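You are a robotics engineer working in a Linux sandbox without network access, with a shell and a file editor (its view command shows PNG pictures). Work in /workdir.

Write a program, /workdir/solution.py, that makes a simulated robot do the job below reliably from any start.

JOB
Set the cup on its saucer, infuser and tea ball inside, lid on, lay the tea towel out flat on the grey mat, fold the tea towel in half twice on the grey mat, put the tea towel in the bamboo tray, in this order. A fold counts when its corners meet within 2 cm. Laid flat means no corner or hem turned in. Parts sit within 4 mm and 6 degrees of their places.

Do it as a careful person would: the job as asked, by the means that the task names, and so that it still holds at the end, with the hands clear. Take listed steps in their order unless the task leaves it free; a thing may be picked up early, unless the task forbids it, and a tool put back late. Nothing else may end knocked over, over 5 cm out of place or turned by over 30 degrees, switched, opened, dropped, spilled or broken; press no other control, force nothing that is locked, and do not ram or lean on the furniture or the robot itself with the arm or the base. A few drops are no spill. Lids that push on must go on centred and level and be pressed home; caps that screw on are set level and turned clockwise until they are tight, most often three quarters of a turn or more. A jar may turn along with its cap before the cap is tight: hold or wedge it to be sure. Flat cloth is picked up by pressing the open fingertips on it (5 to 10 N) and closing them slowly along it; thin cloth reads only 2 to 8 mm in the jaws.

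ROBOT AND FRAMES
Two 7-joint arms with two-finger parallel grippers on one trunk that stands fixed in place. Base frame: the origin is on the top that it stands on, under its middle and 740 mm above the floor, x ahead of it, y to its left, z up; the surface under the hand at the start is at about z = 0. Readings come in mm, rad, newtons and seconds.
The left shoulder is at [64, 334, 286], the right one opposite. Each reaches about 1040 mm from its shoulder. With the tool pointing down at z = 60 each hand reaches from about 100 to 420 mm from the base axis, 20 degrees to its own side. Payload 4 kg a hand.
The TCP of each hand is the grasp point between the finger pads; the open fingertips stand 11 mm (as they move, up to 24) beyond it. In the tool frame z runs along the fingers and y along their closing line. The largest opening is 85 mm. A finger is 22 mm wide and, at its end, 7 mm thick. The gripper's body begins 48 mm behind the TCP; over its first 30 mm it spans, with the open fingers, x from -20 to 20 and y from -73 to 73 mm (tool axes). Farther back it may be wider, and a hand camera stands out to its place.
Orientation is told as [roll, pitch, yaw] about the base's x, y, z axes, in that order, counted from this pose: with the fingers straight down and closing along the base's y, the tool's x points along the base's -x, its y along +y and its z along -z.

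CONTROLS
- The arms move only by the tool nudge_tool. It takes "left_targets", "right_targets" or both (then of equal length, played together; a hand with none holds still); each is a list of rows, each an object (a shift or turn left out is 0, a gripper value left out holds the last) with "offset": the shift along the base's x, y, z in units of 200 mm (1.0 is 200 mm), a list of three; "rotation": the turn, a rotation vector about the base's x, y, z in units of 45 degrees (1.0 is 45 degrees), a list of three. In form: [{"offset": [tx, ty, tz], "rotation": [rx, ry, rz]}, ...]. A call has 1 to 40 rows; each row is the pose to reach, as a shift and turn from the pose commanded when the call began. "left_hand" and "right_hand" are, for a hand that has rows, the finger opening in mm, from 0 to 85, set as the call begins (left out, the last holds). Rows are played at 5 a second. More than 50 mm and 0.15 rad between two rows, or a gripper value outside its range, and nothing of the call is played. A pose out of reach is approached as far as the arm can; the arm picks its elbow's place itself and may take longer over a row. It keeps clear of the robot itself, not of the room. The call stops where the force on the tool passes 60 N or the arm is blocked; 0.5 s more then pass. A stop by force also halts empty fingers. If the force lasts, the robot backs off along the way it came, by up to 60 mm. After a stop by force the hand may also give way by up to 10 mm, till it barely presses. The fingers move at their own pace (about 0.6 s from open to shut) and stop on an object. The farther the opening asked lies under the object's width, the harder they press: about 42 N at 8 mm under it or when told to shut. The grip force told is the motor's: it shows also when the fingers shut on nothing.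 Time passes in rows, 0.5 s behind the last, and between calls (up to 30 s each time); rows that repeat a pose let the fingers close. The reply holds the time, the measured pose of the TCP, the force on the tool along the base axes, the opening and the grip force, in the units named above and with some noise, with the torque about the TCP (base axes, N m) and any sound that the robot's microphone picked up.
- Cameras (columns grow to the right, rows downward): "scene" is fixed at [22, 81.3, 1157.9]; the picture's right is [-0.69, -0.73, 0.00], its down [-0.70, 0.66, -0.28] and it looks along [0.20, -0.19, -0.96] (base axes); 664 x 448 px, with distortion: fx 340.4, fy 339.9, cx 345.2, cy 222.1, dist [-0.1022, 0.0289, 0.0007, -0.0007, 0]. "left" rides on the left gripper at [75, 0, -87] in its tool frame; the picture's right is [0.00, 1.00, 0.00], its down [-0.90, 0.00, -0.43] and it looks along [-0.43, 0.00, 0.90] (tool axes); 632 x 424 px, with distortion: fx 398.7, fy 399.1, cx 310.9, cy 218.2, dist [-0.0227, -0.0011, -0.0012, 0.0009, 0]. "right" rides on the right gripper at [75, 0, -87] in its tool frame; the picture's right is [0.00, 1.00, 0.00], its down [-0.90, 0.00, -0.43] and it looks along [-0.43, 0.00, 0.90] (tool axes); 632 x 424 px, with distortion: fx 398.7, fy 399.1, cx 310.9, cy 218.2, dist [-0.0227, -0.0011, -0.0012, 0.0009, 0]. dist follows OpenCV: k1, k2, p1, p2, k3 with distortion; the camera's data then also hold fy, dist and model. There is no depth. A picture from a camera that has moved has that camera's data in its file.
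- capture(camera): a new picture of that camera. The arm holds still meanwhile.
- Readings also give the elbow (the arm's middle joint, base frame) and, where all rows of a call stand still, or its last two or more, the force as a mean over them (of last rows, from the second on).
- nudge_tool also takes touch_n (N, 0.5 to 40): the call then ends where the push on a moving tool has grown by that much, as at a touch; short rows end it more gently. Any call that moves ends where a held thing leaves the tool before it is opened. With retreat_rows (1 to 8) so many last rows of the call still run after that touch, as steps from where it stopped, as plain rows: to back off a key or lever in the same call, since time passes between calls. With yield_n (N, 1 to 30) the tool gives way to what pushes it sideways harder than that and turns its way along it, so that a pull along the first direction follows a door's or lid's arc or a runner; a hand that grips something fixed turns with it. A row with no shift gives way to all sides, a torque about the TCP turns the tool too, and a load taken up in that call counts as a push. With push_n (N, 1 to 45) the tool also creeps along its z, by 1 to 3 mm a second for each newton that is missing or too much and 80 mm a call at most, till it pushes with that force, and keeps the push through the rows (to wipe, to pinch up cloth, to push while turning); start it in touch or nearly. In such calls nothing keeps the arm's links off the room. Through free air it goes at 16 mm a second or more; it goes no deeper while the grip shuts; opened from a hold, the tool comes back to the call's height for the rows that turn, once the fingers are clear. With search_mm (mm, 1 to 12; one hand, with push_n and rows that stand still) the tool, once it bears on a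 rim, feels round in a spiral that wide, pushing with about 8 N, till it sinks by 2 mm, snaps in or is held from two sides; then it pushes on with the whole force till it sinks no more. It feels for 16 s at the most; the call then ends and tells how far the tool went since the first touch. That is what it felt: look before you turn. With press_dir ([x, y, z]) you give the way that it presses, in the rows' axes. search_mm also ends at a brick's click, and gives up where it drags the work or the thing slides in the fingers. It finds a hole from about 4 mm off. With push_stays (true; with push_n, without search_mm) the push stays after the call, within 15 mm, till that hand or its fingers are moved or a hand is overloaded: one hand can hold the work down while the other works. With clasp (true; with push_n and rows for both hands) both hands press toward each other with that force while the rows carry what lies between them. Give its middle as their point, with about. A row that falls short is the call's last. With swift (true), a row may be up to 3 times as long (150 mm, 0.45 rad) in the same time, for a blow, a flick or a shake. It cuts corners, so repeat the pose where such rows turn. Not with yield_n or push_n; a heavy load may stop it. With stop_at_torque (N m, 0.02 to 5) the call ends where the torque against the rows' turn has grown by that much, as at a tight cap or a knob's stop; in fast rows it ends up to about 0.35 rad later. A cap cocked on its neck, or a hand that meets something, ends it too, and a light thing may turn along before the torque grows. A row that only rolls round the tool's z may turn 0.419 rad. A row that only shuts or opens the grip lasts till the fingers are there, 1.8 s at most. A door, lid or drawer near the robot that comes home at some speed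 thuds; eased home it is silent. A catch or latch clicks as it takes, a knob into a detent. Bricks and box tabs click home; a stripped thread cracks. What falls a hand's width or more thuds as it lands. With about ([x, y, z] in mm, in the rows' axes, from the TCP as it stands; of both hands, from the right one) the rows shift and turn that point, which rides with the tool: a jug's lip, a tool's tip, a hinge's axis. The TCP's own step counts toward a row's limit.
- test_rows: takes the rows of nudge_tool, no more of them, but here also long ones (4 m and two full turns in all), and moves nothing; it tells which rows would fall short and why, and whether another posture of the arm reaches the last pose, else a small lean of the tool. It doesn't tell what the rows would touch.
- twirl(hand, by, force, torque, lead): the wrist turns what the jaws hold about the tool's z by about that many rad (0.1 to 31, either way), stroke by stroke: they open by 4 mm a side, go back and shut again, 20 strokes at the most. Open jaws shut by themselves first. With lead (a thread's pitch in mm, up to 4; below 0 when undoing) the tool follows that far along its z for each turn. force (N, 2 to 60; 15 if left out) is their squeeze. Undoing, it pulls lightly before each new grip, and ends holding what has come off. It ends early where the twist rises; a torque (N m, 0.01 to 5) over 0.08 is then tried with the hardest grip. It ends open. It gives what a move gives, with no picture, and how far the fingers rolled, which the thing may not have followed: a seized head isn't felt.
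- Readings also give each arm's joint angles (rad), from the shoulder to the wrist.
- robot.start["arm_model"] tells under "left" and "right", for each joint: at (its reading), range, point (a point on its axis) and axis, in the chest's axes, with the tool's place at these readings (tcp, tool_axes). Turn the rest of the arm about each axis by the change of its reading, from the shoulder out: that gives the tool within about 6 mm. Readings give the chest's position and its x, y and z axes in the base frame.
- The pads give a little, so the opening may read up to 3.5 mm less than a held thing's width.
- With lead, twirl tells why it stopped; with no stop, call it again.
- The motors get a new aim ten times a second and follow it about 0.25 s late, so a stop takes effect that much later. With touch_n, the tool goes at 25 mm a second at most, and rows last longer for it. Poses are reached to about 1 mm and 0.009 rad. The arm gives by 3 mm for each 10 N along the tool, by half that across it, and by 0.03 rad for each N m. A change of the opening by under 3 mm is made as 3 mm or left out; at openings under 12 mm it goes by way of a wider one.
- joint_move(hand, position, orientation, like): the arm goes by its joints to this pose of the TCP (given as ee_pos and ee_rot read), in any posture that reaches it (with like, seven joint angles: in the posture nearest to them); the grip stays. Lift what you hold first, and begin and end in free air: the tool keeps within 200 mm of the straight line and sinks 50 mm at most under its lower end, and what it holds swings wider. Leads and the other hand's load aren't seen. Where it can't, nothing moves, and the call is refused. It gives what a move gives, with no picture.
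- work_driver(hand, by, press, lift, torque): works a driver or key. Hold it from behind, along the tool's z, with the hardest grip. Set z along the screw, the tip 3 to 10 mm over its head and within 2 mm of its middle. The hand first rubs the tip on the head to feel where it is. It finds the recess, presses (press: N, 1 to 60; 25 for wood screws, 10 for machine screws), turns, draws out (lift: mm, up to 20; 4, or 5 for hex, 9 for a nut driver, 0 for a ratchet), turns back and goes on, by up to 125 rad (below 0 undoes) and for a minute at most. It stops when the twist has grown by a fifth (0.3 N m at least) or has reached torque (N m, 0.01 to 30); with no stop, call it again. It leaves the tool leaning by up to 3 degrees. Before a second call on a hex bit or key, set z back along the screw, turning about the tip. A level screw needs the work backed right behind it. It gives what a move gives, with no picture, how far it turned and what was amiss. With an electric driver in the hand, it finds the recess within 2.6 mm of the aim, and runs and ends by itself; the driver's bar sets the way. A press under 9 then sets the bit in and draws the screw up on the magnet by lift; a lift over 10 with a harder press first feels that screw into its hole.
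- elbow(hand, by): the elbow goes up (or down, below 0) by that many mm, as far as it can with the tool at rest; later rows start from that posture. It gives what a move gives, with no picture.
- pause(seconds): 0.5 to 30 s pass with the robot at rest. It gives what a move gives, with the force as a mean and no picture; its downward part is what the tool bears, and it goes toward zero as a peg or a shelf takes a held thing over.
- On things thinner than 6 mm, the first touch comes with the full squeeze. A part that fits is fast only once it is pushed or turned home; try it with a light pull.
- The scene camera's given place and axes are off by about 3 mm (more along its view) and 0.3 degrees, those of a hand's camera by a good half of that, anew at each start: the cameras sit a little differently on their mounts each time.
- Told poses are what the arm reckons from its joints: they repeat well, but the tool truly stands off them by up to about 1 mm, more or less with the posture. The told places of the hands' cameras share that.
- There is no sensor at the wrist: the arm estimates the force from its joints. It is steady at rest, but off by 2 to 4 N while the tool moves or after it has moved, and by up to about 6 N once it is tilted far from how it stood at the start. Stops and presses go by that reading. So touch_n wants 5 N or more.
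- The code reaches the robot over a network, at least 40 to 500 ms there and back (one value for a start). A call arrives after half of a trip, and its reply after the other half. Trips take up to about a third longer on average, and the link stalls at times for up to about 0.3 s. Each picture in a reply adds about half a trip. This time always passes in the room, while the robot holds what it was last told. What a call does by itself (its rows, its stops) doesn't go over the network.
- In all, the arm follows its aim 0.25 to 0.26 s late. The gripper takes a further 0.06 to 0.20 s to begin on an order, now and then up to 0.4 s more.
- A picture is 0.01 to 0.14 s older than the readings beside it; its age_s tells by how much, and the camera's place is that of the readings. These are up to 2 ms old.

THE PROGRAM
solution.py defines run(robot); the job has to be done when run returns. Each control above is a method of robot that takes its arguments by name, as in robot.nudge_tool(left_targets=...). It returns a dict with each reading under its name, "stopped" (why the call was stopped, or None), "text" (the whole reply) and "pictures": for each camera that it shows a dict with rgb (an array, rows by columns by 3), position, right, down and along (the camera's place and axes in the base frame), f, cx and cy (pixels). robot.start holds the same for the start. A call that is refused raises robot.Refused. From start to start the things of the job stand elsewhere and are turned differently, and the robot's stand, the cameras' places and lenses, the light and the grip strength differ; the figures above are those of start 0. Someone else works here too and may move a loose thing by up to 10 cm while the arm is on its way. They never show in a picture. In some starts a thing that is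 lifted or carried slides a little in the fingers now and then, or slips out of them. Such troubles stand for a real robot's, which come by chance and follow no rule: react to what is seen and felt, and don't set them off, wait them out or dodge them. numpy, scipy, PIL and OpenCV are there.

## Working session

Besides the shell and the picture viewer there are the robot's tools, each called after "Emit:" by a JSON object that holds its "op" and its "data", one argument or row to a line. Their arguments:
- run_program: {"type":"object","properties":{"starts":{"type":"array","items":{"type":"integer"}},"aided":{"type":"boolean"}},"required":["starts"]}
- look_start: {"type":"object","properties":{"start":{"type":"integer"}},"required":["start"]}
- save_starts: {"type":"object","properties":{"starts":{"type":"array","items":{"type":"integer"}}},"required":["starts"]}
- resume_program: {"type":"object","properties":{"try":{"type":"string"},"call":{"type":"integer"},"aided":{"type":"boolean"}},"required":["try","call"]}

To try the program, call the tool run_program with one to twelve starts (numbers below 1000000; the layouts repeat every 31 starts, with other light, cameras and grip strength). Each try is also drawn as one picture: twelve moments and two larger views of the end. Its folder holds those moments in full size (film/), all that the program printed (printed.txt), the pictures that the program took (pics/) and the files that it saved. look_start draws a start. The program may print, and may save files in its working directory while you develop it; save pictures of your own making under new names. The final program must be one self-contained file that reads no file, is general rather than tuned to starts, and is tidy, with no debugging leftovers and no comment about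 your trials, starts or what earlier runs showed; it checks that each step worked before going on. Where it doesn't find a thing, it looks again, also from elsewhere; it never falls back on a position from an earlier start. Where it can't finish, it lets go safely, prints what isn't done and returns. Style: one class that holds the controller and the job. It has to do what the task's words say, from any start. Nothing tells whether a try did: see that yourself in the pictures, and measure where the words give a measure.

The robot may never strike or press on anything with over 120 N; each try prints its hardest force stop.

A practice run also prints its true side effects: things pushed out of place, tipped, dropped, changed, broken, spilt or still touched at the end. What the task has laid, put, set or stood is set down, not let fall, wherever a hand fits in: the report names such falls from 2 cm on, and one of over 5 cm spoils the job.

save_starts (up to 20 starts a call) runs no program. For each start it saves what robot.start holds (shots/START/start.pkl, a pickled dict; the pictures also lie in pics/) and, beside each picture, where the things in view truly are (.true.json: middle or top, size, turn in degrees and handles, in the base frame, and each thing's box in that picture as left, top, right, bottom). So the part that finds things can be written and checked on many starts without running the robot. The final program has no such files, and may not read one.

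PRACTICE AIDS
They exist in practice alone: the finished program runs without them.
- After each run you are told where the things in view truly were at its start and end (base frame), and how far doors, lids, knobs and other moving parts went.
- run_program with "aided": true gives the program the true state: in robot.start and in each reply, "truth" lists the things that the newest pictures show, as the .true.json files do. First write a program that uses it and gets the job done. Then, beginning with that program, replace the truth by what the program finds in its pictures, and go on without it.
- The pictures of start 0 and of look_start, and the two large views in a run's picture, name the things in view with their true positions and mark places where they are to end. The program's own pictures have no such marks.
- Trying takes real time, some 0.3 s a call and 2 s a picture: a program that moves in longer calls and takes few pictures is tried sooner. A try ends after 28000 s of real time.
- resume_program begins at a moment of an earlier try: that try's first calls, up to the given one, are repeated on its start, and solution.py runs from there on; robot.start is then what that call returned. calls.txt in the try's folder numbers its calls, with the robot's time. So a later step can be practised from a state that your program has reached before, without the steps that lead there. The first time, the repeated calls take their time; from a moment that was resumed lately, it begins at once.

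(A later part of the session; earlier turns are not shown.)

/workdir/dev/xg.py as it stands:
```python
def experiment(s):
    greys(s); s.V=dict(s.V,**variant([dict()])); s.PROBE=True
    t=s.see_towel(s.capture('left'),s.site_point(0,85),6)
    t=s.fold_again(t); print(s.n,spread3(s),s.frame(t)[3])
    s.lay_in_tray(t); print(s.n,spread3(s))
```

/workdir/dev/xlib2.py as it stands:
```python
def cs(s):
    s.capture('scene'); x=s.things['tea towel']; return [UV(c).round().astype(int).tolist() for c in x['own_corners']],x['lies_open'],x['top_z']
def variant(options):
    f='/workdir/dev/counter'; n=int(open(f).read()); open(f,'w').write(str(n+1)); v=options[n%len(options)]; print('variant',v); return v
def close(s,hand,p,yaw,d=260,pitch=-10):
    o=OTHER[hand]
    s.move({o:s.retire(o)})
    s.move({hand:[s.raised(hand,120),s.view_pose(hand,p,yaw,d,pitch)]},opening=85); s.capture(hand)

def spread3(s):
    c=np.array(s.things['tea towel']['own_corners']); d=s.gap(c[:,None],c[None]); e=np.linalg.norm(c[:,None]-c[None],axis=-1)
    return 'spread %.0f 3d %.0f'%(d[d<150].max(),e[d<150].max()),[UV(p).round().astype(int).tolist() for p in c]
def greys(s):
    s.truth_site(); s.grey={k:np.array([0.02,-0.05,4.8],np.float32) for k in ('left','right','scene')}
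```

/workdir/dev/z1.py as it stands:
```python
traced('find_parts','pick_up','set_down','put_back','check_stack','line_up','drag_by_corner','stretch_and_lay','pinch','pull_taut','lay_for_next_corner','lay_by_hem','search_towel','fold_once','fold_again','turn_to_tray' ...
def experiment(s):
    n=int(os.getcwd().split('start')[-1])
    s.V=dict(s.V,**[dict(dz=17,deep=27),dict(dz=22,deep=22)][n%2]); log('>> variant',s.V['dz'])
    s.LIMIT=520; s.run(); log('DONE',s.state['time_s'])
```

View /workdir/dev/o.png

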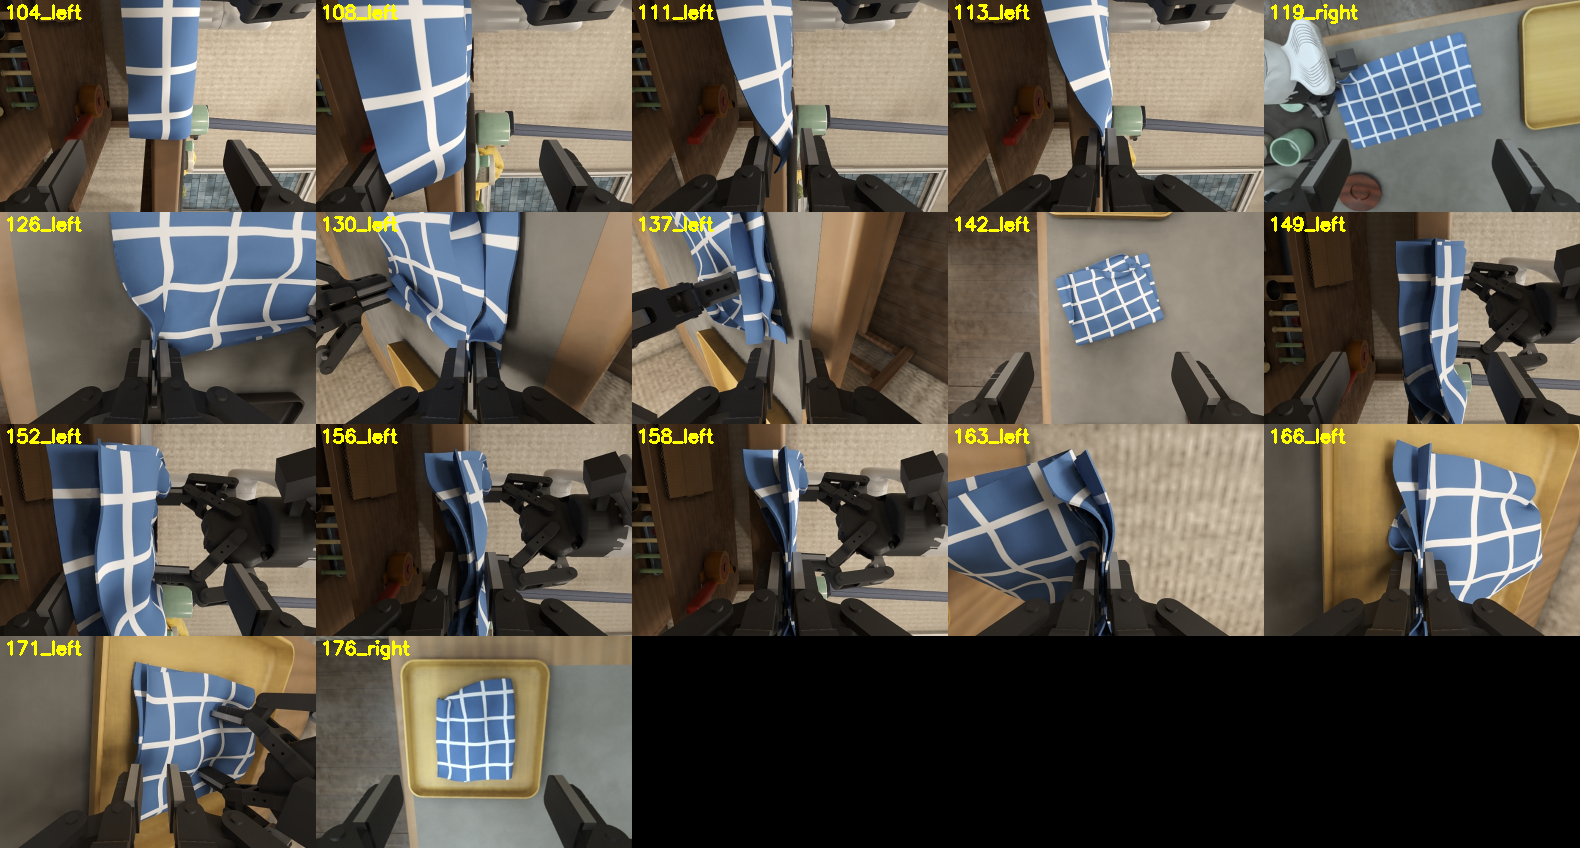

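```bash
cd /workdir/dev; wc -l p_*.py harness.py z1.py xlib2.py xg.py; cat p_head.py; cat p_geom.py
```

```text
  566 p_cloth.py
   96 p_clothvis.py
  325 p_geom.py
   86 p_head.py
  140 p_see.py
  157 p_tea.py
  105 harness.py
    5 z1.py
   14 xlib2.py
    5 xg.py
 1499 total
"""Assemble a tea cup on its saucer, then spread, fold and put away a tea towel.

Lengths are in mm and angles in degrees, in the robot's base frame. A hand's pose
is the vector [x, y, z, yaw, pitch, roll] of its shut fingertips: pitch leans the
fingers toward the azimuth yaw (away from the hand camera) and roll leans them
along their closing line.
"""
from itertools import permutations, product

import cv2
import numpy as np
from scipy.spatial.transform import Rotation

HANDS = ("left", "right")
OTHER = {"left": "right", "right": "left"}
UP = np.array([0.0, 0.0, 1.0])

# The robot.
TOOL_DOWN = np.diag([-1.0, 1.0, -1.0])
TIP = 24.0                      # shut fingertips beyond the TCP
WRIST = 334.0                   # wrist joint behind the fingertips
UPPER_ARM, FOREARM = 421.0, 314.0
CAMERA_PLACE = np.array([75.0, 0.0, -87.0 - TIP])
CAMERA_AXIS = np.array([-0.43, 0.0, 0.903])
OPEN = 85.0
REST = {"left": np.array([430.0, 225.0, 240.0]), "right": np.array([490.0, -535.0, 300.0])}

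# Where both hands reach well, and the views that cover the table round it: hand, point, yaw, distance, pitch.
WORK = np.array([350.0, -200.0, 0.0])
VIEWS = (("left", (350, -200, 0), 135, 570, -20), ("right", (545, -430, 0), 180, 530, -12),
         ("left", (140, 30, 20), 165, 440, -12))
ELSEWHERE = np.array([[0, 0, 0], [70, 60, 0], [40, -90, 0]])

# A hue is log(R/G), log(B/G) against the mat's grey.
GREY, BAMBOO = (0.0, 0.0), (0.12, -0.39)

# The tea set; heights count from each part's foot. An edge is a ring (radius, height, rounding), with
# the rounding negative where it faces inward. "grip" is how high the fingertips go and what width they
# meet; "seat" is what the part goes on, how high its foot then is, and how much higher is a miss.
PARTS = {
    "saucer": {"radius": 52, "height": 15, "hue": (0.33, -0.08), "bright": 0, "edges": [(50.8, 12.0, 1.0)]},
    "cup": {"radius": 30, "height": 70, "hue": (-0.15, -0.04), "bright": 1,
            "edges": [(27.7, 68.7, 2.1), (26.5, 69.3, -0.5), (19.5, 19.3, 10.0)],
            "grip": (36, 60), "seat": ("saucer", 5, 2.5)},
    "infuser": {"radius": 30, "height": 49, "hue": GREY, "bright": 1,
                "edges": [(28.5, 48.3, 1.0), (22.7, 48.4, -1.0), (19.4, 2.5, 4.0)],
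                "grip": (35, 58), "seat": ("cup", 32, 4)},
    "ball": {"radius": 13, "height": 24, "hue": (-0.05, -0.32), "bright": 0, "edges": [(0.0, 12.3, 12.6)],
             "grip": (7, 24), "seat": ("infuser", 5, None)},
    "lid": {"radius": 30, "height": 30, "hue": (-0.14, -0.02), "bright": 1, "edges": [(27.8, 9.0, 2.2)],
            "grip": (16, 16), "seat": ("infuser", 42, 4)},
}
TRAY_FLOOR = 4.0
ORDER = ("cup", "infuser", "ball", "lid")

# The towel: its sides and, as shares of a side, where the first white stripe runs and how far apart they are.
LONG, SHORT = 360.0, 300.0
STRIPE, STRIPE_PITCH = 0.08, 0.12
SURE = 0.6                      # stripe score from which a tip is taken for a corner
FLAT = 11.5                     # how far a corner or hem may fall short on a flat towel
PINCH, WIDE = 37.0, 62.0        # openings for a pinch
OVERHANG = 55.0                 # how far the hems hang over the table's edge to be gripped by their faces
SLANT = 8.0                     # the towel's turn for the second fold, which keeps its end in the left hand's reach


class Trouble(Exception):
    """A step did not work out."""


class TeaService:
    """The controller and the job."""

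    def __init__(self, robot):
        self.robot = robot
        self.state = robot.start
        self.shoulder = {"left": np.array([60.0, 330.0, 286.0]), "right": np.array([60.0, -330.0, 286.0])}
        self.holding = set()
        self.grey = {}
        self.fixtures = [self.post([0, 0], 50, 160), self.post([0, 0], 25, 1000), self.post(self.shoulder["right"], 82, 700)]
        self.feet, self.stacked = {}, []
        self.mat = self.tea_tray = self.tray = self.site = self.across = self.along = None
        self.random = np.random.default_rng(0)

    @staticmethod
    def note(trouble):
        print(f"Trying again: {trouble}.")

    # ------------------------------------------------------------------ geometry

    @staticmethod
    def azimuth(d):
        return np.degrees(np.arctan2(d[1], d[0]))

    @staticmethod
    def heading(angle):
        return np.array([np.cos(np.radians(angle)), np.sin(np.radians(angle)), 0.0])

    @staticmethod
    def wrapped(angle):
        return (angle + 180) % 360 - 180

    @staticmethod
    def unit(d):
        return d / max(np.linalg.norm(d), 1e-9)

    @staticmethod
    def cross(a, b):
        return a[..., 0] * b[..., 1] - a[..., 1] * b[..., 0]

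    @staticmethod
    def gap(a, b):
        """Distance seen from above."""
        return np.hypot(a[..., 0] - b[..., 0], a[..., 1] - b[..., 1])

    @staticmethod
    def axes(pose):
        """The tool's axes, as columns."""
        turn = Rotation.from_euler("z", pose[3], degrees=True)
        lean = Rotation.from_rotvec([pose[5], -pose[4], 0.0], degrees=True)
        return (turn * lean).as_matrix() @ TOOL_DOWN

    @staticmethod
    def fingers(pose):
        """The direction in which the fingers point, for one pose or many."""
        yaw, pitch, roll = np.radians(pose[..., 3]), np.radians(pose[..., 4]), np.radians(pose[..., 5])
        lean = np.hypot(pitch, roll)
        k = np.sinc(lean / np.pi)
        return np.stack([k * (pitch * np.cos(yaw) - roll * np.sin(yaw)),
                         k * (pitch * np.sin(yaw) + roll * np.cos(yaw)), -np.cos(lean)], -1)

    def bearing(self, hand, point):
        return self.azimuth(point[:3] - self.shoulder[hand])

    def twist(self, hand, pose):
        """Yaw counted from the arm's own direction; the wrist has its stops at 0 and 360."""
        return pose[3] - self.bearing(hand, pose)

    def make_pose(self, hand, point, yaw, pitch=0.0, roll=0.0):
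        bearing = self.bearing(hand, point)
        return np.array([*point[:3], bearing + (yaw - bearing) % 360, pitch, roll])

    def in_reach(self, hand, pose):
        """Whether elbow and wrist stay inside their ranges, for one pose or many."""
        along = self.fingers(pose)
        wrist = pose[..., :3] - WRIST * along - self.shoulder[hand]
        span, out = np.linalg.norm(wrist, axis=-1), np.hypot(wrist[..., 0], wrist[..., 1])
        bend = np.arccos(np.clip((FOREARM ** 2 + span ** 2 - UPPER_ARM ** 2) / (2 * FOREARM * span), -1, 1))
        slope = np.arctan2(wrist[..., 2], out) - bend
        outward = (wrist[..., :2] * along[..., :2]).sum(-1) / out
        straightness = outward * np.cos(slope) + along[..., 2] * np.sin(slope)
        return (span > 266) & (span < 710) & (straightness > np.cos(np.radians(108)))

    def eased(self, hand, pose):
        """The pose, turned and leaned as little as it takes to bring it into reach."""
        pose = pose.copy()
        pose[3] = self.bearing(hand, pose) + np.clip(self.twist(hand, pose), 22, 338)
        outward = self.heading(-self.twist(hand, pose))[:2]
        leans = np.arange(0, 80, 0.5)
        tries = np.tile(pose, (2 * len(leans), 1))
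        tries[:, 4:] += np.stack([leans, -leans], 1).reshape(-1, 1) * outward
        return tries[np.argmax(self.in_reach(hand, tries))]

    @staticmethod
    def shifted(pose, shift):
        return pose + np.r_[shift, 0.0, 0.0, 0.0]

    # -------------------------------------------------------------------- motion

    def command(self, name, **arguments):
        reply = getattr(self.robot, name)(**arguments)
        if "left_ee_pos" in reply:
            self.state = reply
        return reply

    def pose(self, hand):
        turn = Rotation.from_euler("xyz", self.state[hand + "_ee_rot"])
        x, y, z, w = turn.as_quat()
        yaw = 2 * np.degrees(np.arctan2(z, w))
        lean = (Rotation.from_euler("z", -yaw, degrees=True) * turn).as_rotvec(degrees=True)
        tip = np.array(self.state[hand + "_ee_pos"]) - TIP * turn.apply(UP)
        wound = np.degrees(self.state[hand + "_joint angles"][6]) * (1 if hand == "right" else -1)
        rough = self.bearing(hand, tip) + 180 + wound
        return np.r_[tip, rough + self.wrapped(yaw - rough), -lean[1], lean[0]]

    def width(self, hand):
        return self.state[hand + "_gripper_width"]

    def rows_through(self, paths, step, rigid):
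        """Poses, one for each row and hand, that lead through the given waypoints in step."""
        rows = {hand: [self.pose(hand)] for hand in paths}
        for leg in range(max(len(path) for path in paths.values())):
            ends = {hand: path[min(leg, len(path) - 1)] for hand, path in paths.items()}
            if not rigid:
                ends = {hand: self.eased(hand, end) for hand, end in ends.items()}
            count = 1
            while True:
                pieces, worst = {}, 0.0
                for hand, end in ends.items():
                    piece = list(np.linspace(rows[hand][-1], end, count + 1))
                    if not rigid:
                        piece[1:-1] = [self.eased(hand, pose) for pose in piece[1:-1]]
                    change = np.diff(piece, axis=0)
                    tcp = np.array(piece)[:, :3] - TIP * self.fingers(np.array(piece))
                    turn = np.hypot(np.abs(change[:, 3]), np.linalg.norm(change[:, 4:], axis=1))
                    worst = max(worst, np.linalg.norm(np.diff(tcp, axis=0), axis=1).max() / step, turn.max() / 7.8)
                    pieces[hand] = piece[1:]
                if worst <= 1:
                    break
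                if count > 150:
                    raise Trouble("no smooth way for the arm")
                count = max(count + 1, int(count * min(worst, 8)))
            for hand, piece in pieces.items():
                rows[hand] += piece
        return rows

    def move(self, paths, step=47.0, opening=None, hold=0, rigid=False, **options):
        """Lead each hand through its waypoints. Returns why the move was stopped, if it was.

        Unless rigid is set, a hand may lean a little to keep within reach.
        """
        paths = {hand: list(np.atleast_2d(path)) for hand, path in paths.items()}
        rows = {hand: poses + poses[-1:] * hold for hand, poses in self.rows_through(paths, step, rigid).items()}
        for first in range(0, max(len(poses) for poses in rows.values()) - 1, 40):
            arguments, goals = dict(options), {}
            for hand, poses in rows.items():
                frames = [self.axes(pose) for pose in poses[first:first + 41]]
                tcps = [pose[:3] - TIP * frame[:, 2] for pose, frame in zip(poses[first:], frames)]
                arguments[hand + "_targets"] = [
                    {"offset": ((tcp - tcps[0]) / 200).tolist(),
                     "rotation": (Rotation.from_matrix(frame @ frames[0].T).as_rotvec(degrees=True) / 45).tolist()}
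                    for tcp, frame in zip(tcps[1:], frames[1:])]
                goals[hand] = poses[first + len(frames) - 1]
                if opening is not None:
                    arguments[hand + "_hand"] = float(opening)
            stopped = self.command("nudge_tool", **arguments)["stopped"]
            if stopped:
                return stopped
            if "push_n" not in options and any(
                    np.linalg.norm(self.pose(hand)[:3] - goal[:3]) > 12 for hand, goal in goals.items()):
                return "fell short"
        return None

    def go(self, paths, **options):
        """A move that has to arrive."""
        stopped = self.move(paths, **options)
        if stopped:
            raise Trouble(stopped)

    def grip(self, hands, opening, **options):
        self.move({hand: self.pose(hand) for hand in hands}, opening=opening, rigid=True, **options)

    def raised(self, hand, height):
        """The hand's present pose, but at least that high."""
        pose = self.pose(hand)
        pose[2] = max(pose[2], height)
        return pose

    def straighten(self, hand):
        """Bring a wandering elbow back above the line from shoulder to wrist."""
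        joints = self.state[hand + "_joint angles"]
        if abs(joints[2]) < 0.7:
            return
        pose, mirror = self.pose(hand), 1 if hand == "right" else -1
        like = [mirror * np.radians(self.bearing(hand, pose)), 0.45, 0.0, 1.35, 0.0, 1.35,
                mirror * np.radians(self.twist(hand, pose) - 180)]
        try:
            self.command("joint_move", hand=hand, position=self.state[hand + "_ee_pos"],
                         orientation=self.state[hand + "_ee_rot"], like=like)
        except self.robot.Refused:
            self.command("elbow", hand=hand, by=200)

    # ------------------------------------------------------------- keeping clear

    def hand_shape(self, pose, opening):
        """Centres and radii of balls that cover the fingers, the camera and the wrist."""
        half = opening / 2
        paired = ((0, half + 3, -12, 12), (0, half + 8, -34, 14), (0, half / 2 + 34, -64, 21),
                  (0, 42, -98, 30), (78, 30, -115, 28))
        balls = np.array([[x, side * y, z, radius] for x, y, z, radius in paired for side in (1, -1)]
                         + [[0, 0, -back, 48] for back in (160, 220, 280, WRIST)])
        return pose[:3] + balls[:, :3] @ self.axes(pose).T, balls[:, 3]

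    def outside(self, thing, points):
        """How far points lie outside a thing's footprint, a rectangle with rounded corners."""
        offset = points - thing["centre"]
        local = np.stack([offset @ self.heading(thing["yaw"] + turn) for turn in (0, 90)], -1)
        excess = np.abs(local) - thing["half"] + thing["rounding"]
        return np.linalg.norm(np.maximum(excess, 0), axis=-1) + np.minimum(excess.max(-1), 0) - thing["rounding"]

    def clearance(self, pose, opening, things):
        """The least distance between a hand and any of the things; of the bamboo tray only the rim counts."""
        centres, radii = self.hand_shape(pose, opening)
        room = []
        for thing in things:
            beside = self.outside(thing, centres)
            beside = np.maximum(beside, -beside - 8 if thing is self.tray else 0)
            room.append(np.hypot(np.maximum(beside, 0), np.maximum(centres[:, 2] - thing["top"], 0)) - radii)
        return np.min(room)

    def between_hands(self, poses, opening):
        (first, radii), (second, others) = (self.hand_shape(pose, opening) for pose in poses)
        return (np.linalg.norm(first[:, None] - second, axis=-1) - radii[:, None] - others).min()

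    def cleared(self, hand, pose, opening):
        """The pose, leaned as little as it takes to keep the hand off the things around."""
        for lean in range(0, 36, 7):
            tries = [pose + np.r_[0, 0, 0, 0, lean * self.heading(way)[:2]] for way in range(0, 360, 45)]
            room = [self.clearance(one, opening, self.obstacles()) if self.in_reach(hand, one) else -1 for one in tries]
            if max(room) > 3:
                return tries[np.argmax(room)]
        return pose

    @staticmethod
    def block(centre, yaw, half, rounding, top):
        return {"centre": np.r_[centre[:2], 0.0], "yaw": yaw, "half": np.array(half), "rounding": rounding, "top": top}

    def post(self, centre, radius, top):
        return self.block(centre, 0.0, radius, radius, top)

    def obstacles(self, but=None):
        """What the hands have to keep off, as far as it has been seen."""
        parts = [self.post(foot, PARTS[name]["radius"], foot[2] + PARTS[name]["height"])
                 for name, foot in self.feet.items() if name != but]
        return self.fixtures + parts + [tray for tray in (self.tea_tray, self.tray) if tray]

    def rest_pose(self, hand):
        """Where a hand waits, out of the other's way and sight."""
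        return self.make_pose(hand, REST[hand], self.bearing(hand, REST[hand]) + 180)

    def way_up(self, hand):
        """A pose above the hand's present one; the left hand also draws away from the right arm's base."""
        away = self.pose(hand)[:3] - self.shoulder["right"]
        room = max(0, 220 - np.hypot(*away[:2])) if hand == "left" else 0
        return self.shifted(self.raised(hand, 160), room * self.unit(away * [1, 1, 0]))

    def retire(self, hand):
        return [self.way_up(hand), self.rest_pose(hand)]

    # ------------------------------------------------------------------- cameras

    def capture(self, camera):
        """A new picture, with a mask of what it shows of the room: all but the fingers."""
        picture = dict(self.command("capture", camera=camera)["pictures"][camera])
        picture["seen"] = np.pad(np.ones(np.array(picture["rgb"].shape[:2]) - 4, np.float32), 2)
        if camera in HANDS:
            pose, inner = self.pose(camera), self.width(camera) / 2 - 1
            tips = -13 * (self.width(camera) / OPEN) ** 3 + 2
            finger = np.array([[x, y, z] for x in (-13, 13)
                               for y, z in ((inner, tips), (inner + 11, tips), (inner, -65), (inner + 55, -65))])
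            for side in (1, -1):
                outline = self.project(picture, pose[:3] + (finger * [1, side, 1]) @ self.axes(pose).T)
                cv2.fillConvexPoly(picture["seen"], cv2.convexHull(outline.astype(np.int32)), 0)
        red, green, blue = cv2.split(np.log(cv2.GaussianBlur(picture["rgb"].astype(np.float32), (0, 0), 0.7) + 8))
        picture["tones"] = cv2.merge([red - green, blue - green, green])
        if camera not in self.grey:
            tones, seen, _ = self.top_view(picture, "tones", WORK, 180, 3)
            self.grey[camera] = np.median(tones[seen], 0)
        picture["grey"] = self.grey[camera]
        picture["tones"] -= picture["grey"]
        return picture

    @staticmethod
    def project(picture, points):
        """Pixel places of points of the base frame."""
        ray = points - picture["position"]
        depth = np.maximum(ray @ picture["along"], 1e-3)
        x = np.clip(ray @ picture["right"] / depth, -1.5, 1.5)
        y = np.clip(ray @ picture["down"] / depth, -1.5, 1.5)
        k1, k2, p1, p2, k3 = picture.get("dist", np.zeros(5))
        r2 = x * x + y * y
        radial = 1 + r2 * (k1 + r2 * (k2 + r2 * k3))
        column = picture["f"] * (x * radial + 2 * p1 * x * y + p2 * (r2 + 2 * x * x)) + picture["cx"]
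        row = picture.get("fy", picture["f"]) * (y * radial + p1 * (r2 + 2 * y * y) + 2 * p2 * x * y) + picture["cy"]
        return np.stack([column, row], -1)

    @staticmethod
    def sample(image, places):
        places = places.astype(np.float32)
        return cv2.remap(image, places[..., 0], places[..., 1], cv2.INTER_LINEAR)

    def top_view(self, picture, layer, centre, half, scale=1.0):
        """The level plane through centre, as seen from above, and which part of it the picture shows.

        Returns the image, the mask and the place of the image's first pixel; columns run along x
        and rows along y, scale mm each.
        """
        origin = np.asarray(centre, float) - [half, half, 0]
        count = int(2 * half / scale)
        x, y = np.meshgrid(*[np.arange(0, count + 4, 4) * scale] * 2)
        coarse = self.project(picture, origin + np.stack([x, y, 0 * x], -1)).astype(np.float32)
        pixels = self.sample(coarse, np.stack(np.meshgrid(*[np.arange(count) / 4] * 2), -1))
        return self.sample(picture[layer], pixels), self.sample(picture["seen"], pixels) > 0.5, origin

    def view_pose(self, hand, point, yaw, distance, pitch):
        """A pose from which the point shows in the middle of the picture's unhidden part."""
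        pose = self.make_pose(hand, point, yaw, pitch)
        sight = self.unit(CAMERA_AXIS + [0.06, 0.0, 0.03])
        for _ in range(8):
            pose[:3] = point - self.axes(pose) @ (CAMERA_PLACE + distance * sight)
            pose = self.eased(hand, pose)
        return pose

    def look(self, hand, point, yaw, distance, pitch=-12):
        """A picture of the point from one hand, while the other hand waits or keeps its hold."""
        goals = {hand: self.view_pose(hand, point, yaw, distance, pitch)}
        if OTHER[hand] not in self.holding:
            goals[OTHER[hand]] = self.rest_pose(OTHER[hand])
        if min(self.pose(free)[2] for free in goals) < 150:
            self.move({free: self.way_up(free) for free in goals})
        self.move(goals, opening=OPEN)
        return self.capture(hand)
```

```bash
cd /workdir/dev; sed -n 1,420p p_cloth.py
```

```text
    # ------------------------------------------------------- looking at the towel

    def site_point(self, across, along, height=0.0):
        """A point given from the middle of the towel's site; across leads from the left hand to the right."""
        return self.site + across * self.across + along * self.along + height * UP

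    def look_at_towel(self, hand, point, yaw, distance, height=2.0):
        return self.see_towel(self.look(hand, point, yaw, distance, -20 if hand == "left" else -12), point, height)

    def survey_towel(self, point, distance=570, height=2.0):
        """Look at the towel where it should lie, and search for it if it does not show there whole."""
        towel = self.look_at_towel("left", point, self.azimuth(self.across) + 180, distance, height)
        return towel if towel and towel["whole"] else self.search_towel(height)

    def search_towel(self, height=2.0):
        """Look for the towel with the right hand, wherever the overhead camera or the last look suggests."""
        self.move({hand: self.retire(hand) for hand in HANDS})
        around = self.site_point(250, -120)
        towel = self.see_towel(self.capture("scene"), around)
        for yaw in (180, 135, 225):
            around = towel["centre"] if towel else around
            towel = self.look_at_towel("right", around, yaw, 530, height) or towel
            if towel and towel["whole"]:
                break
        if not towel:
            raise Trouble("the towel is not to be seen")
        return towel

    # --------------------------------------------------------- pinching the towel

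    def table_pose(self, hand, point, yaw, pitch):
        """The pose that sets both fingertips on the table about the point."""
        return self.make_pose(hand, point * [1, 1, 0] + 11 * np.sin(np.radians(abs(pitch))) * UP, yaw, pitch)

    def pinch_poses(self, hand, point, closing, opening=PINCH):
        """The table poses that close along that line, in reach and clear of all else."""
        poses = []
        for side in (90, -90):
            for pitch in sorted(range(-36, 37, 3), key=abs):
                pose = self.table_pose(hand, point, self.azimuth(closing) + side, pitch)
                if (25 < self.twist(hand, pose) < 335 and self.in_reach(hand, pose)
                        and self.clearance(pose, opening, self.obstacles()) > 1):
                    poses.append(pose)
                    break
        return poses

    def tip_pinches(self, hand, tip, hem=None):
        """Ways to pinch a tip, as (cost, pose); best is to close square to a hem that leaves it in that direction."""
        middle = self.unit(tip["sides"][0] + tip["sides"][1])
        grips = [(40, tip["point"] + 22 * middle, middle), (90, tip["point"] + 20 * middle, np.cross(UP, middle))]
        if tip["score"] > SURE or hem is not None and tip["sides"][0] @ tip["sides"][1] < 0.3:
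            for edge in tip["sides"]:
                inward = self.unit(middle - (middle @ edge) * edge)
                grips += [(deeper + (0 if hem is None or edge @ hem > 0.7 else 70),
                           tip["point"] + (14 + deeper) * edge + 16 * inward, inward) for deeper in (0, 12)]
        return [(cost + 3 * abs(pose[4]), pose)
                for cost, point, closing in grips for pose in self.pinch_poses(hand, point, closing)]

    def strain(self, hand, yaw, points):
        """A cost for how near the wrist comes to its stops at those points, and the hand to other things at the last."""
        worst = max(abs(yaw - self.bearing(hand, point) - 180) for point in points)
        room = self.clearance(np.r_[points[-1], yaw, 0, 0], PINCH, self.obstacles())
        return 0.3 * worst + 3 * max(0, worst - 140) + 2 * max(0, -room)

    def approach(self, poses, opening):
        """Bring the opened hands over those poses; any other free hand makes way."""
        for hand in set(HANDS) - set(poses) - self.holding:
            if self.gap(self.pose(hand), self.rest_pose(hand)) > 20:
                self.go({hand: self.retire(hand)})
        self.go({hand: self.shifted(pose, 150 * UP) for hand, pose in poses.items()}, opening=opening)
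        for hand in poses:
            self.straighten(hand)
        self.go({hand: self.shifted(pose, 12 * UP) for hand, pose in poses.items()})

    def pinch(self, poses, opening=PINCH):
        """Press the open fingertips on the cloth and shut them."""
        self.approach(poses, opening)
        for hand, pose in poses.items():
            self.holding.add(hand)
            self.move({hand: self.shifted(pose, -10 * UP)}, step=5, rigid=True, touch_n=6)
            self.grip([hand], 0, hold=1, push_n=8)
            self.check_hold()

    def catch_flap(self, hand, pose):
        """Shut the fingers just above the table; they take a corner that stands up there by its two faces."""
        self.approach({hand: pose}, WIDE)
        self.go({hand: self.shifted(pose, 3 * UP)}, rigid=True)
        self.grip([hand], 0, hold=1)
        if self.width(hand) > 0.7:
            self.holding.add(hand)

    def check_hold(self):
        if not all(0.7 < self.width(hand) < 25 for hand in self.holding):
            raise Trouble("the towel is not in the fingers")

    def carry(self, paths, **options):
        """A move with the towel in the fingers."""
        self.go(paths, **options)
        self.check_hold()

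    def let_go(self, hands, opening=PINCH):
        self.grip(hands, opening)
        self.holding -= set(hands)
        self.move({hand: self.shifted(self.pose(hand), -60 * self.fingers(self.pose(hand))) for hand in hands})

    def put_down_towel(self):
        """Lower whatever still hangs in the fingers onto the site and let go."""
        for hand in sorted(self.holding, key=self.width):
            pose = self.pose(hand)
            if self.holding == {hand} and self.width(hand) > 0.7 and pose[2] > 30:
                side = -1 if hand == "left" else 1
                course = self.site_point(60 * side, 120, max(pose[2], 130)), self.site_point(90 * side, -60, 12)
                if self.move({hand: [np.r_[point, pose[3], 0, 0] for point in course]}) == "fell short":
                    self.straighten(hand)
                    self.move({hand: np.r_[course[1], pose[3], 0, 0]})
            self.let_go([hand])
            self.move({hand: self.retire(hand)})

    # -------------------------------------------------------- spreading the towel

    def pair_path(self, stations):
        """Waypoints for both hands from pairs of points; each hand turns with the line between the two."""
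        poses = {hand: self.pose(hand) for hand in HANDS}
        start = self.azimuth(poses["right"] - poses["left"])
        paths = {hand: [] for hand in HANDS}
        for points in stations:
            turn = self.wrapped(self.azimuth(points[1] - points[0]) - start)
            for hand, point in zip(HANDS, points):
                pose = self.eased(hand, np.r_[point, poses[hand][3] + turn, 0.0, 0.0])
                paths[hand].append(self.cleared(hand, pose, PINCH))
        return paths

    @staticmethod
    def station(middle, direction, width):
        return middle - width / 2 * direction, middle + width / 2 * direction

    def pair_station(self):
        left, right = self.pose("left")[:3], self.pose("right")[:3]
        return (left + right) / 2, self.unit((right - left) * [1, 1, 0]), self.gap(left, right)

    def carry_pair(self, middle, direction):
        """Lift what both hands hold and bring it to hang there."""
        start, first, width = self.pair_station()
        turn = self.wrapped(self.azimuth(direction) - self.azimuth(first))
        start[2] = max(start[2], 200)
        self.carry(self.pair_path([
            self.station(start + (middle - start) * share, self.heading(self.azimuth(first) + turn * share), width - 6)
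            for share in np.linspace(0, 1, 2 + int(abs(turn) / 30))]))

    def pull_taut(self):
        """Move the hands apart until the cloth between them pulls; returns their distance."""
        middle, direction, _ = self.pair_station()
        self.move(self.pair_path([self.station(middle, direction, np.hypot(LONG, SHORT))]), step=4.5, touch_n=5)
        self.check_hold()
        return self.pair_station()[2]

    def hem_course(self):
        """The places that the middle of a held short hem passes as the towel is laid.

        The towel is drawn over the table's edge first, so that its far hem trails.
        """
        return [self.site_point(0, along, height)
                for along, height in ((150, 380), (270, 365), (270, 325), (150, 290), (-102, 35), (-140, 20))]

    def hem_stations(self, hand):
        """The points that this hand passes as it lays the towel by a short hem."""
        return [self.station(place, self.across, SHORT - 30)[HANDS.index(hand)] for place in self.hem_course()]

    def lay_by_hem(self, width):
        """Draw the towel, hanging by a short hem, down onto its site; the opened fingers sweep that hem outward."""
        self.go(self.pair_path([self.station(place, self.across, width - 10) for place in self.hem_course()[1:]]), step=38)
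        self.grip(HANDS, PINCH)
        self.holding.clear()
        self.move({hand: [self.shifted(self.pose(hand), -ahead * self.along - 10 * UP) for ahead in (10, 52)]
                   for hand in HANDS}, step=18)

    def lay_for_next_corner(self, width):
        """Draw the towel, hanging by a diagonal or a long hem, down so that a free corner trails onto the site."""
        if width > LONG:
            turn, course = 0, ((-165, 240, 290, 10), (-160, 170, 215, 10), (-135, -20, 100, 15), (-115, -130, 8, 45))
        else:
            turn, course = -35, ((125, 213, 330, 10), (50, 105, 235, 10), (-89, -93, 35, 10), (-115, -130, 8, 10))
        direction = self.heading(self.azimuth(self.across) + turn)
        self.carry(self.pair_path([(self.site_point(*left), self.site_point(*left) + (width - slack) * direction)
                                   for *left, slack in course]))

    def stretch_and_lay(self):
        """Stretch what both hands hold and lay the towel by it, once it is a short hem.

        Until then the right hand moves on from corner to corner, while the left one keeps its hold.
        """
        for _ in range(4):
            self.carry_pair(self.hem_course()[0], self.across)
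            width = self.pull_taut()
            if width < SHORT:
                return self.lay_by_hem(width)
            self.lay_for_next_corner(width)
            self.let_go(["right"])
            self.pinch({"right": self.second_corner("right")})
        raise Trouble("no short hem comes to hand")

    def hems(self, towel):
        """The stretches of the outline that may be free short hems, as (doubt, first tip, second tip)."""
        found = []
        for first, second in permutations(towel["tips"], 2):
            reach = second["point"] - first["point"]
            shortfall = SHORT - np.linalg.norm(reach)
            outline = np.roll(towel["outline"], -first["index"], 0)
            stretch = outline[:(second["index"] - first["index"]) % len(outline) + 1] - first["point"]
            bow = np.abs(self.cross(stretch, self.unit(reach))).max()
            doubt = np.logaddexp(0, [-first["odds"], -second["odds"]]).sum() + max(shortfall, bow) / 60
            if -12 < shortfall < 90 and bow < 45 and doubt < 4 * towel["area"] / (LONG * SHORT) - 0.8:
                found.append((doubt, first, second))
        return found

    def best_hem_hold(self, towel):
        """The best poses in which to take a free short hem, rather the far one, with both hands, or None."""
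        choices = []
        for doubt, *tips in self.hems(towel):
            for order in (tips, tips[::-1]):
                line = self.unit(order[1]["point"] - order[0]["point"])
                turn = self.wrapped(self.azimuth(self.across) - self.azimuth(line))
                if not -55 < turn < 110:
                    continue
                options = [[(cost + self.strain(hand, pose[3] + turn, self.hem_stations(hand)), pose)
                            for cost, pose in self.tip_pinches(hand, order[k], (1 - 2 * k) * line)]
                           for k, hand in enumerate(HANDS)]
                farness = (order[0]["point"] + order[1]["point"] - 2 * towel["centre"]) @ self.along
                choices += [(300 * doubt - farness / 4 + a + b, {"left": left, "right": right})
                            for a, left in options[0] for b, right in options[1]
                            if self.between_hands((left, right), PINCH) > 40]
        return min(choices, key=lambda choice: choice[0])[1] if choices else None

    def take_open_hem(self, towel, side):
        """Take the far (side 1) or near (side -1) hem of a towel that lies almost open.

        A corner that is turned in is caught by its flap if that lies on top.
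        """
        _, across, along, _ = self.frame(towel)
        turn, poses = self.wrapped(self.azimuth(self.across) - self.azimuth(across)), {}

        def easiest(hand, choices):
            return min(choices, key=lambda pose: self.strain(hand, pose[3] + turn, self.hem_stations(hand)) + 3 * abs(pose[4]))

        for hand, corner, edge in zip(HANDS, self.corners(towel)[[3, 2] if side > 0 else [0, 1]], (across, -across)):
            cut, diagonal = self.gap(corner, towel["outline"]).min(), self.unit(edge - side * along)
            choices = self.pinch_poses(hand, corner + cut * diagonal, diagonal, WIDE)
            if cut > FLAT and choices:
                self.catch_flap(hand, easiest(hand, choices))
            if hand not in self.holding:
                point = corner + max(cut - 5, 0) * diagonal - 16 * side * along
                choices = next(filter(None, (self.pinch_poses(hand, point + depth * edge, along) for depth in (14, 24, 36))), None)
                if not choices:
                    raise Trouble("the hem is out of reach")
                poses[hand] = easiest(hand, choices)
        if poses:
            self.pinch(poses)

    def drag_by_corner(self, towel):
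        """Hang the towel from its likeliest corner in the right hand and draw it out over the mat."""
        start, end = self.site_point(-120, 130, 480), self.site_point(265, -235, 8)
        choices = []
        for tip in towel["tips"]:
            turn = self.wrapped(self.azimuth(start - end) - self.azimuth(tip["sides"][0] + tip["sides"][1]))
            merit = 150 * tip["odds"] - 2 * max(0, self.outside(self.mat, tip["point"]) + 20) + self.random.uniform(0, 80)
            for cost, pose in self.tip_pinches("right", tip):
                yaw = self.make_pose("right", (start + end) / 2, pose[3] + turn)[3]
                choices.append((cost + self.strain("right", yaw, (start, end)) - merit, pose, yaw))
        if not choices:
            raise Trouble("no part of the towel is in reach")
        _, pose, yaw = min(choices, key=lambda choice: choice[0])
        self.pinch({"right": pose})
        above = np.r_[(pose[:2] + self.site[:2]) / 2, 440]
        self.carry({"right": [self.raised("right", 200), np.r_[above, (pose[3] + yaw) / 2, 0, 0], np.r_[start, yaw, 0, 0]]})
        self.carry({"right": np.r_[end, yaw, 0, 0]})

    def second_corner(self, hand):
        """A pinch for the free hand: best a corner a short hem away from the held one.

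        The left hand, which begins, may also take the far end; the right one takes a corner that trails.
        """
        view = (self.site_point(25, -30), 180, 570) if hand == "left" else (self.site_point(70, 40), 215, 450)
        towel = self.look_at_towel(hand, *view)
        held, choices = self.pose(OTHER[hand]), []
        for tip in towel["tips"] if towel else []:
            line = (tip["point"] - held[:3]) * (1 if hand == "right" else -1)
            distance = self.gap(tip["point"], held)
            if hand == "left":
                merit = 2 * distance + 300 * (tip["score"] > 0.8 and distance < LONG)
            elif line @ self.along > 110 and distance < LONG + 15:
                merit = -2 * abs(distance - SHORT + 20)
            else:
                continue
            turn = self.azimuth(self.across) - self.azimuth(line)
            merit += 100 * tip["odds"]
            choices += [(cost + self.strain(hand, pose[3] + turn, self.hem_stations(hand)) - merit, pose)
                        for cost, pose in self.tip_pinches(hand, tip, self.unit(held[:3] - tip["point"]))
                        if distance > 160 and self.between_hands((pose, held), PINCH) > 30]
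        if not choices:
            raise Trouble("no second corner is in reach")
        return min(choices, key=lambda choice: choice[0])[1]

    def flaws(self, towel):
        """How far the outline falls short at each corner of a towel that lies almost open on its site, or None."""
        _, across, _, size = self.frame(towel)
        if np.abs(size - [SHORT, LONG]).max() > 35 or across @ self.across < 0.94 or towel["area"] < 0.9 * size.prod():
            return None
        return self.gap(self.corners(towel)[:, None], towel["outline"]).min(1)

    def lies_flat(self, towel):
        """Whether the towel lies open on its site, with no corner or hem turned in."""
        middle, across, _, _ = self.frame(towel)
        offset, outline = middle - self.site, towel["outline"]
        if (self.flaws(towel) is None or across @ self.across < 0.98 or abs(offset @ self.across) > 35
                or offset @ self.along < -50 or self.outside(self.mat, outline).max() > 4):
            return False
        corners = self.corners(towel)
        sides = self.gap(corners, np.roll(corners, -1, 0))
        border = np.linspace(corners, np.roll(corners, -1, 0), 12, endpoint=False).reshape(-1, 1, 3)
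        return (self.gap(border, outline).min(1).max() < FLAT
                and (sides - [SHORT, LONG, SHORT, LONG]).reshape(2, 2).mean(0).min() > -15)

    def spread_towel(self, towel):
        """Lay the towel out flat on its site; returns how it lies.

        It is laid again by a hem for as long as that helps, else it is shaken out from one corner. Laying
        it by the far hem turns it over, which brings a corner that was turned under to the top.
        """
        best, patience, side = 0.0, 0, -1
        for _ in range(24):
            if self.lies_flat(towel):
                return towel
            share, flaws = towel["area"] / (LONG * SHORT), self.flaws(towel)
            best, patience = (share, 4) if share > best + 0.02 else (best, patience - 1)
            try:
                if flaws is not None and patience > 0:
                    side = -1 if side > 0 and flaws[:2].max() > FLAT > flaws[2:].max() else 1
                    self.take_open_hem(towel, side)
                else:
                    hold, side = patience > 3 and self.best_hem_hold(towel), -1
                    if not hold:
                        best = 0.0
                        self.drag_by_corner(towel)
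                    self.pinch(hold or {"left": self.second_corner("left")})
                self.stretch_and_lay()
            except Trouble as trouble:
                self.note(trouble)
                patience -= 1
            self.put_down_towel()
            towel = self.survey_towel(self.site_point(0, 5))
        raise Trouble("the towel does not lie flat")

    # ---------------------------------------------------------- folding the towel

    def check_fold(self, towel, wanted):
        """The folded towel's outline has to fill a rectangle of the wanted size."""
        if not towel or not towel["whole"]:
            raise Trouble("the folded towel is not to be seen")
        size = self.frame(towel)[3]
        if np.abs(size - wanted - 4).max() > 18 or towel["area"] < 0.84 * size.prod():
            raise Trouble("the fold came out crooked")
        return towel

    def edge_middle(self, towel, outward):
        """The middle of the towel's side that faces that way."""
        middle = self.frame(towel)[0]
        offsets = towel["outline"] - middle
        return middle + (offsets[np.abs(self.cross(offsets, outward)) < 20] @ outward).max() * outward

    def fold_once(self, towel):
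        """Lift the towel by the middles of its long hems and lay the two halves down together."""
        _, across, along, _ = self.frame(towel)
        corners, poses = self.corners(towel), {}
        for hand, inward, hem in zip(HANDS, (across, -across), (corners[[0, 3]], corners[[1, 2]])):
            middle = self.between_stripes(towel, hem.mean(0), along, STRIPE_PITCH * LONG, inward)
            choices = self.pinch_poses(hand, middle + 12 * inward, along)
            if not choices:
                raise Trouble("the long hems are out of reach")
            poses[hand] = min(choices, key=lambda pose: self.heading(pose[3]) @ across)
        self.pinch(poses)
        width = self.pair_station()[2]

        def course(*places):
            return self.pair_path([self.station(self.site_point(0, *place), self.across, width) for place in places])

        self.carry(course((0, 110), (60, 200), (265, 190), (265, 165)), step=30, hold=2)
        self.go(course((150, 137), (10, 16), (-5, 7)), step=25)
        self.let_go(HANDS, 30)
        return self.check_fold(self.survey_towel(self.site_point(0, 85), 470, 6), (SHORT, LONG / 2))

    def aimed(self, key):
        """The left hand's pose for a key [x, y, z, swing, lean, turn].

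        The fingers lean toward the robot, or that many degrees anticlockwise from there; turn rolls the
        hand about them, and at -90 and 90 one finger is above the other.
        """
        swing, lean, turn = key[3:]
        pose = self.make_pose("left", self.site, self.azimuth(-self.along))
        return np.r_[key[:3], pose[3] + swing + turn, lean * self.heading(-turn)[:2]]

    def aimed_path(self, *keys):
        """Close waypoints that lead the left hand on from the first key through the others."""
        path = []
        for start, end in zip(keys, keys[1:]):
            swing, lean, turn = end[3:] - start[3:]
            angle = np.linalg.norm([swing + turn, lean, np.radians(max(start[4], end[4])) * turn])
            path += list(np.linspace(start, end, 2 + int(angle / 7.5))[1:])
        return [self.aimed(key) for key in path]

    def press(self, point, yaw, opening):
        """Set the right hand's open fingertips lightly on the cloth."""
        pose = self.table_pose("right", point, yaw, 0)
        self.go({"right": [self.raised("right", 70), self.shifted(pose, 70 * UP), self.shifted(pose, 16 * UP)]}, opening=opening)
        self.move({"right": self.shifted(pose, -25 * UP)}, step=5, rigid=True, touch_n=5)

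    def take_by_faces(self, towel, inset, swing, depth):
        """Grip all layers of the folded towel at its hems, that far from its left side and that deep.

        The right hand slides the hems over the table's edge and stays pressed on the towel. The left hand's
```

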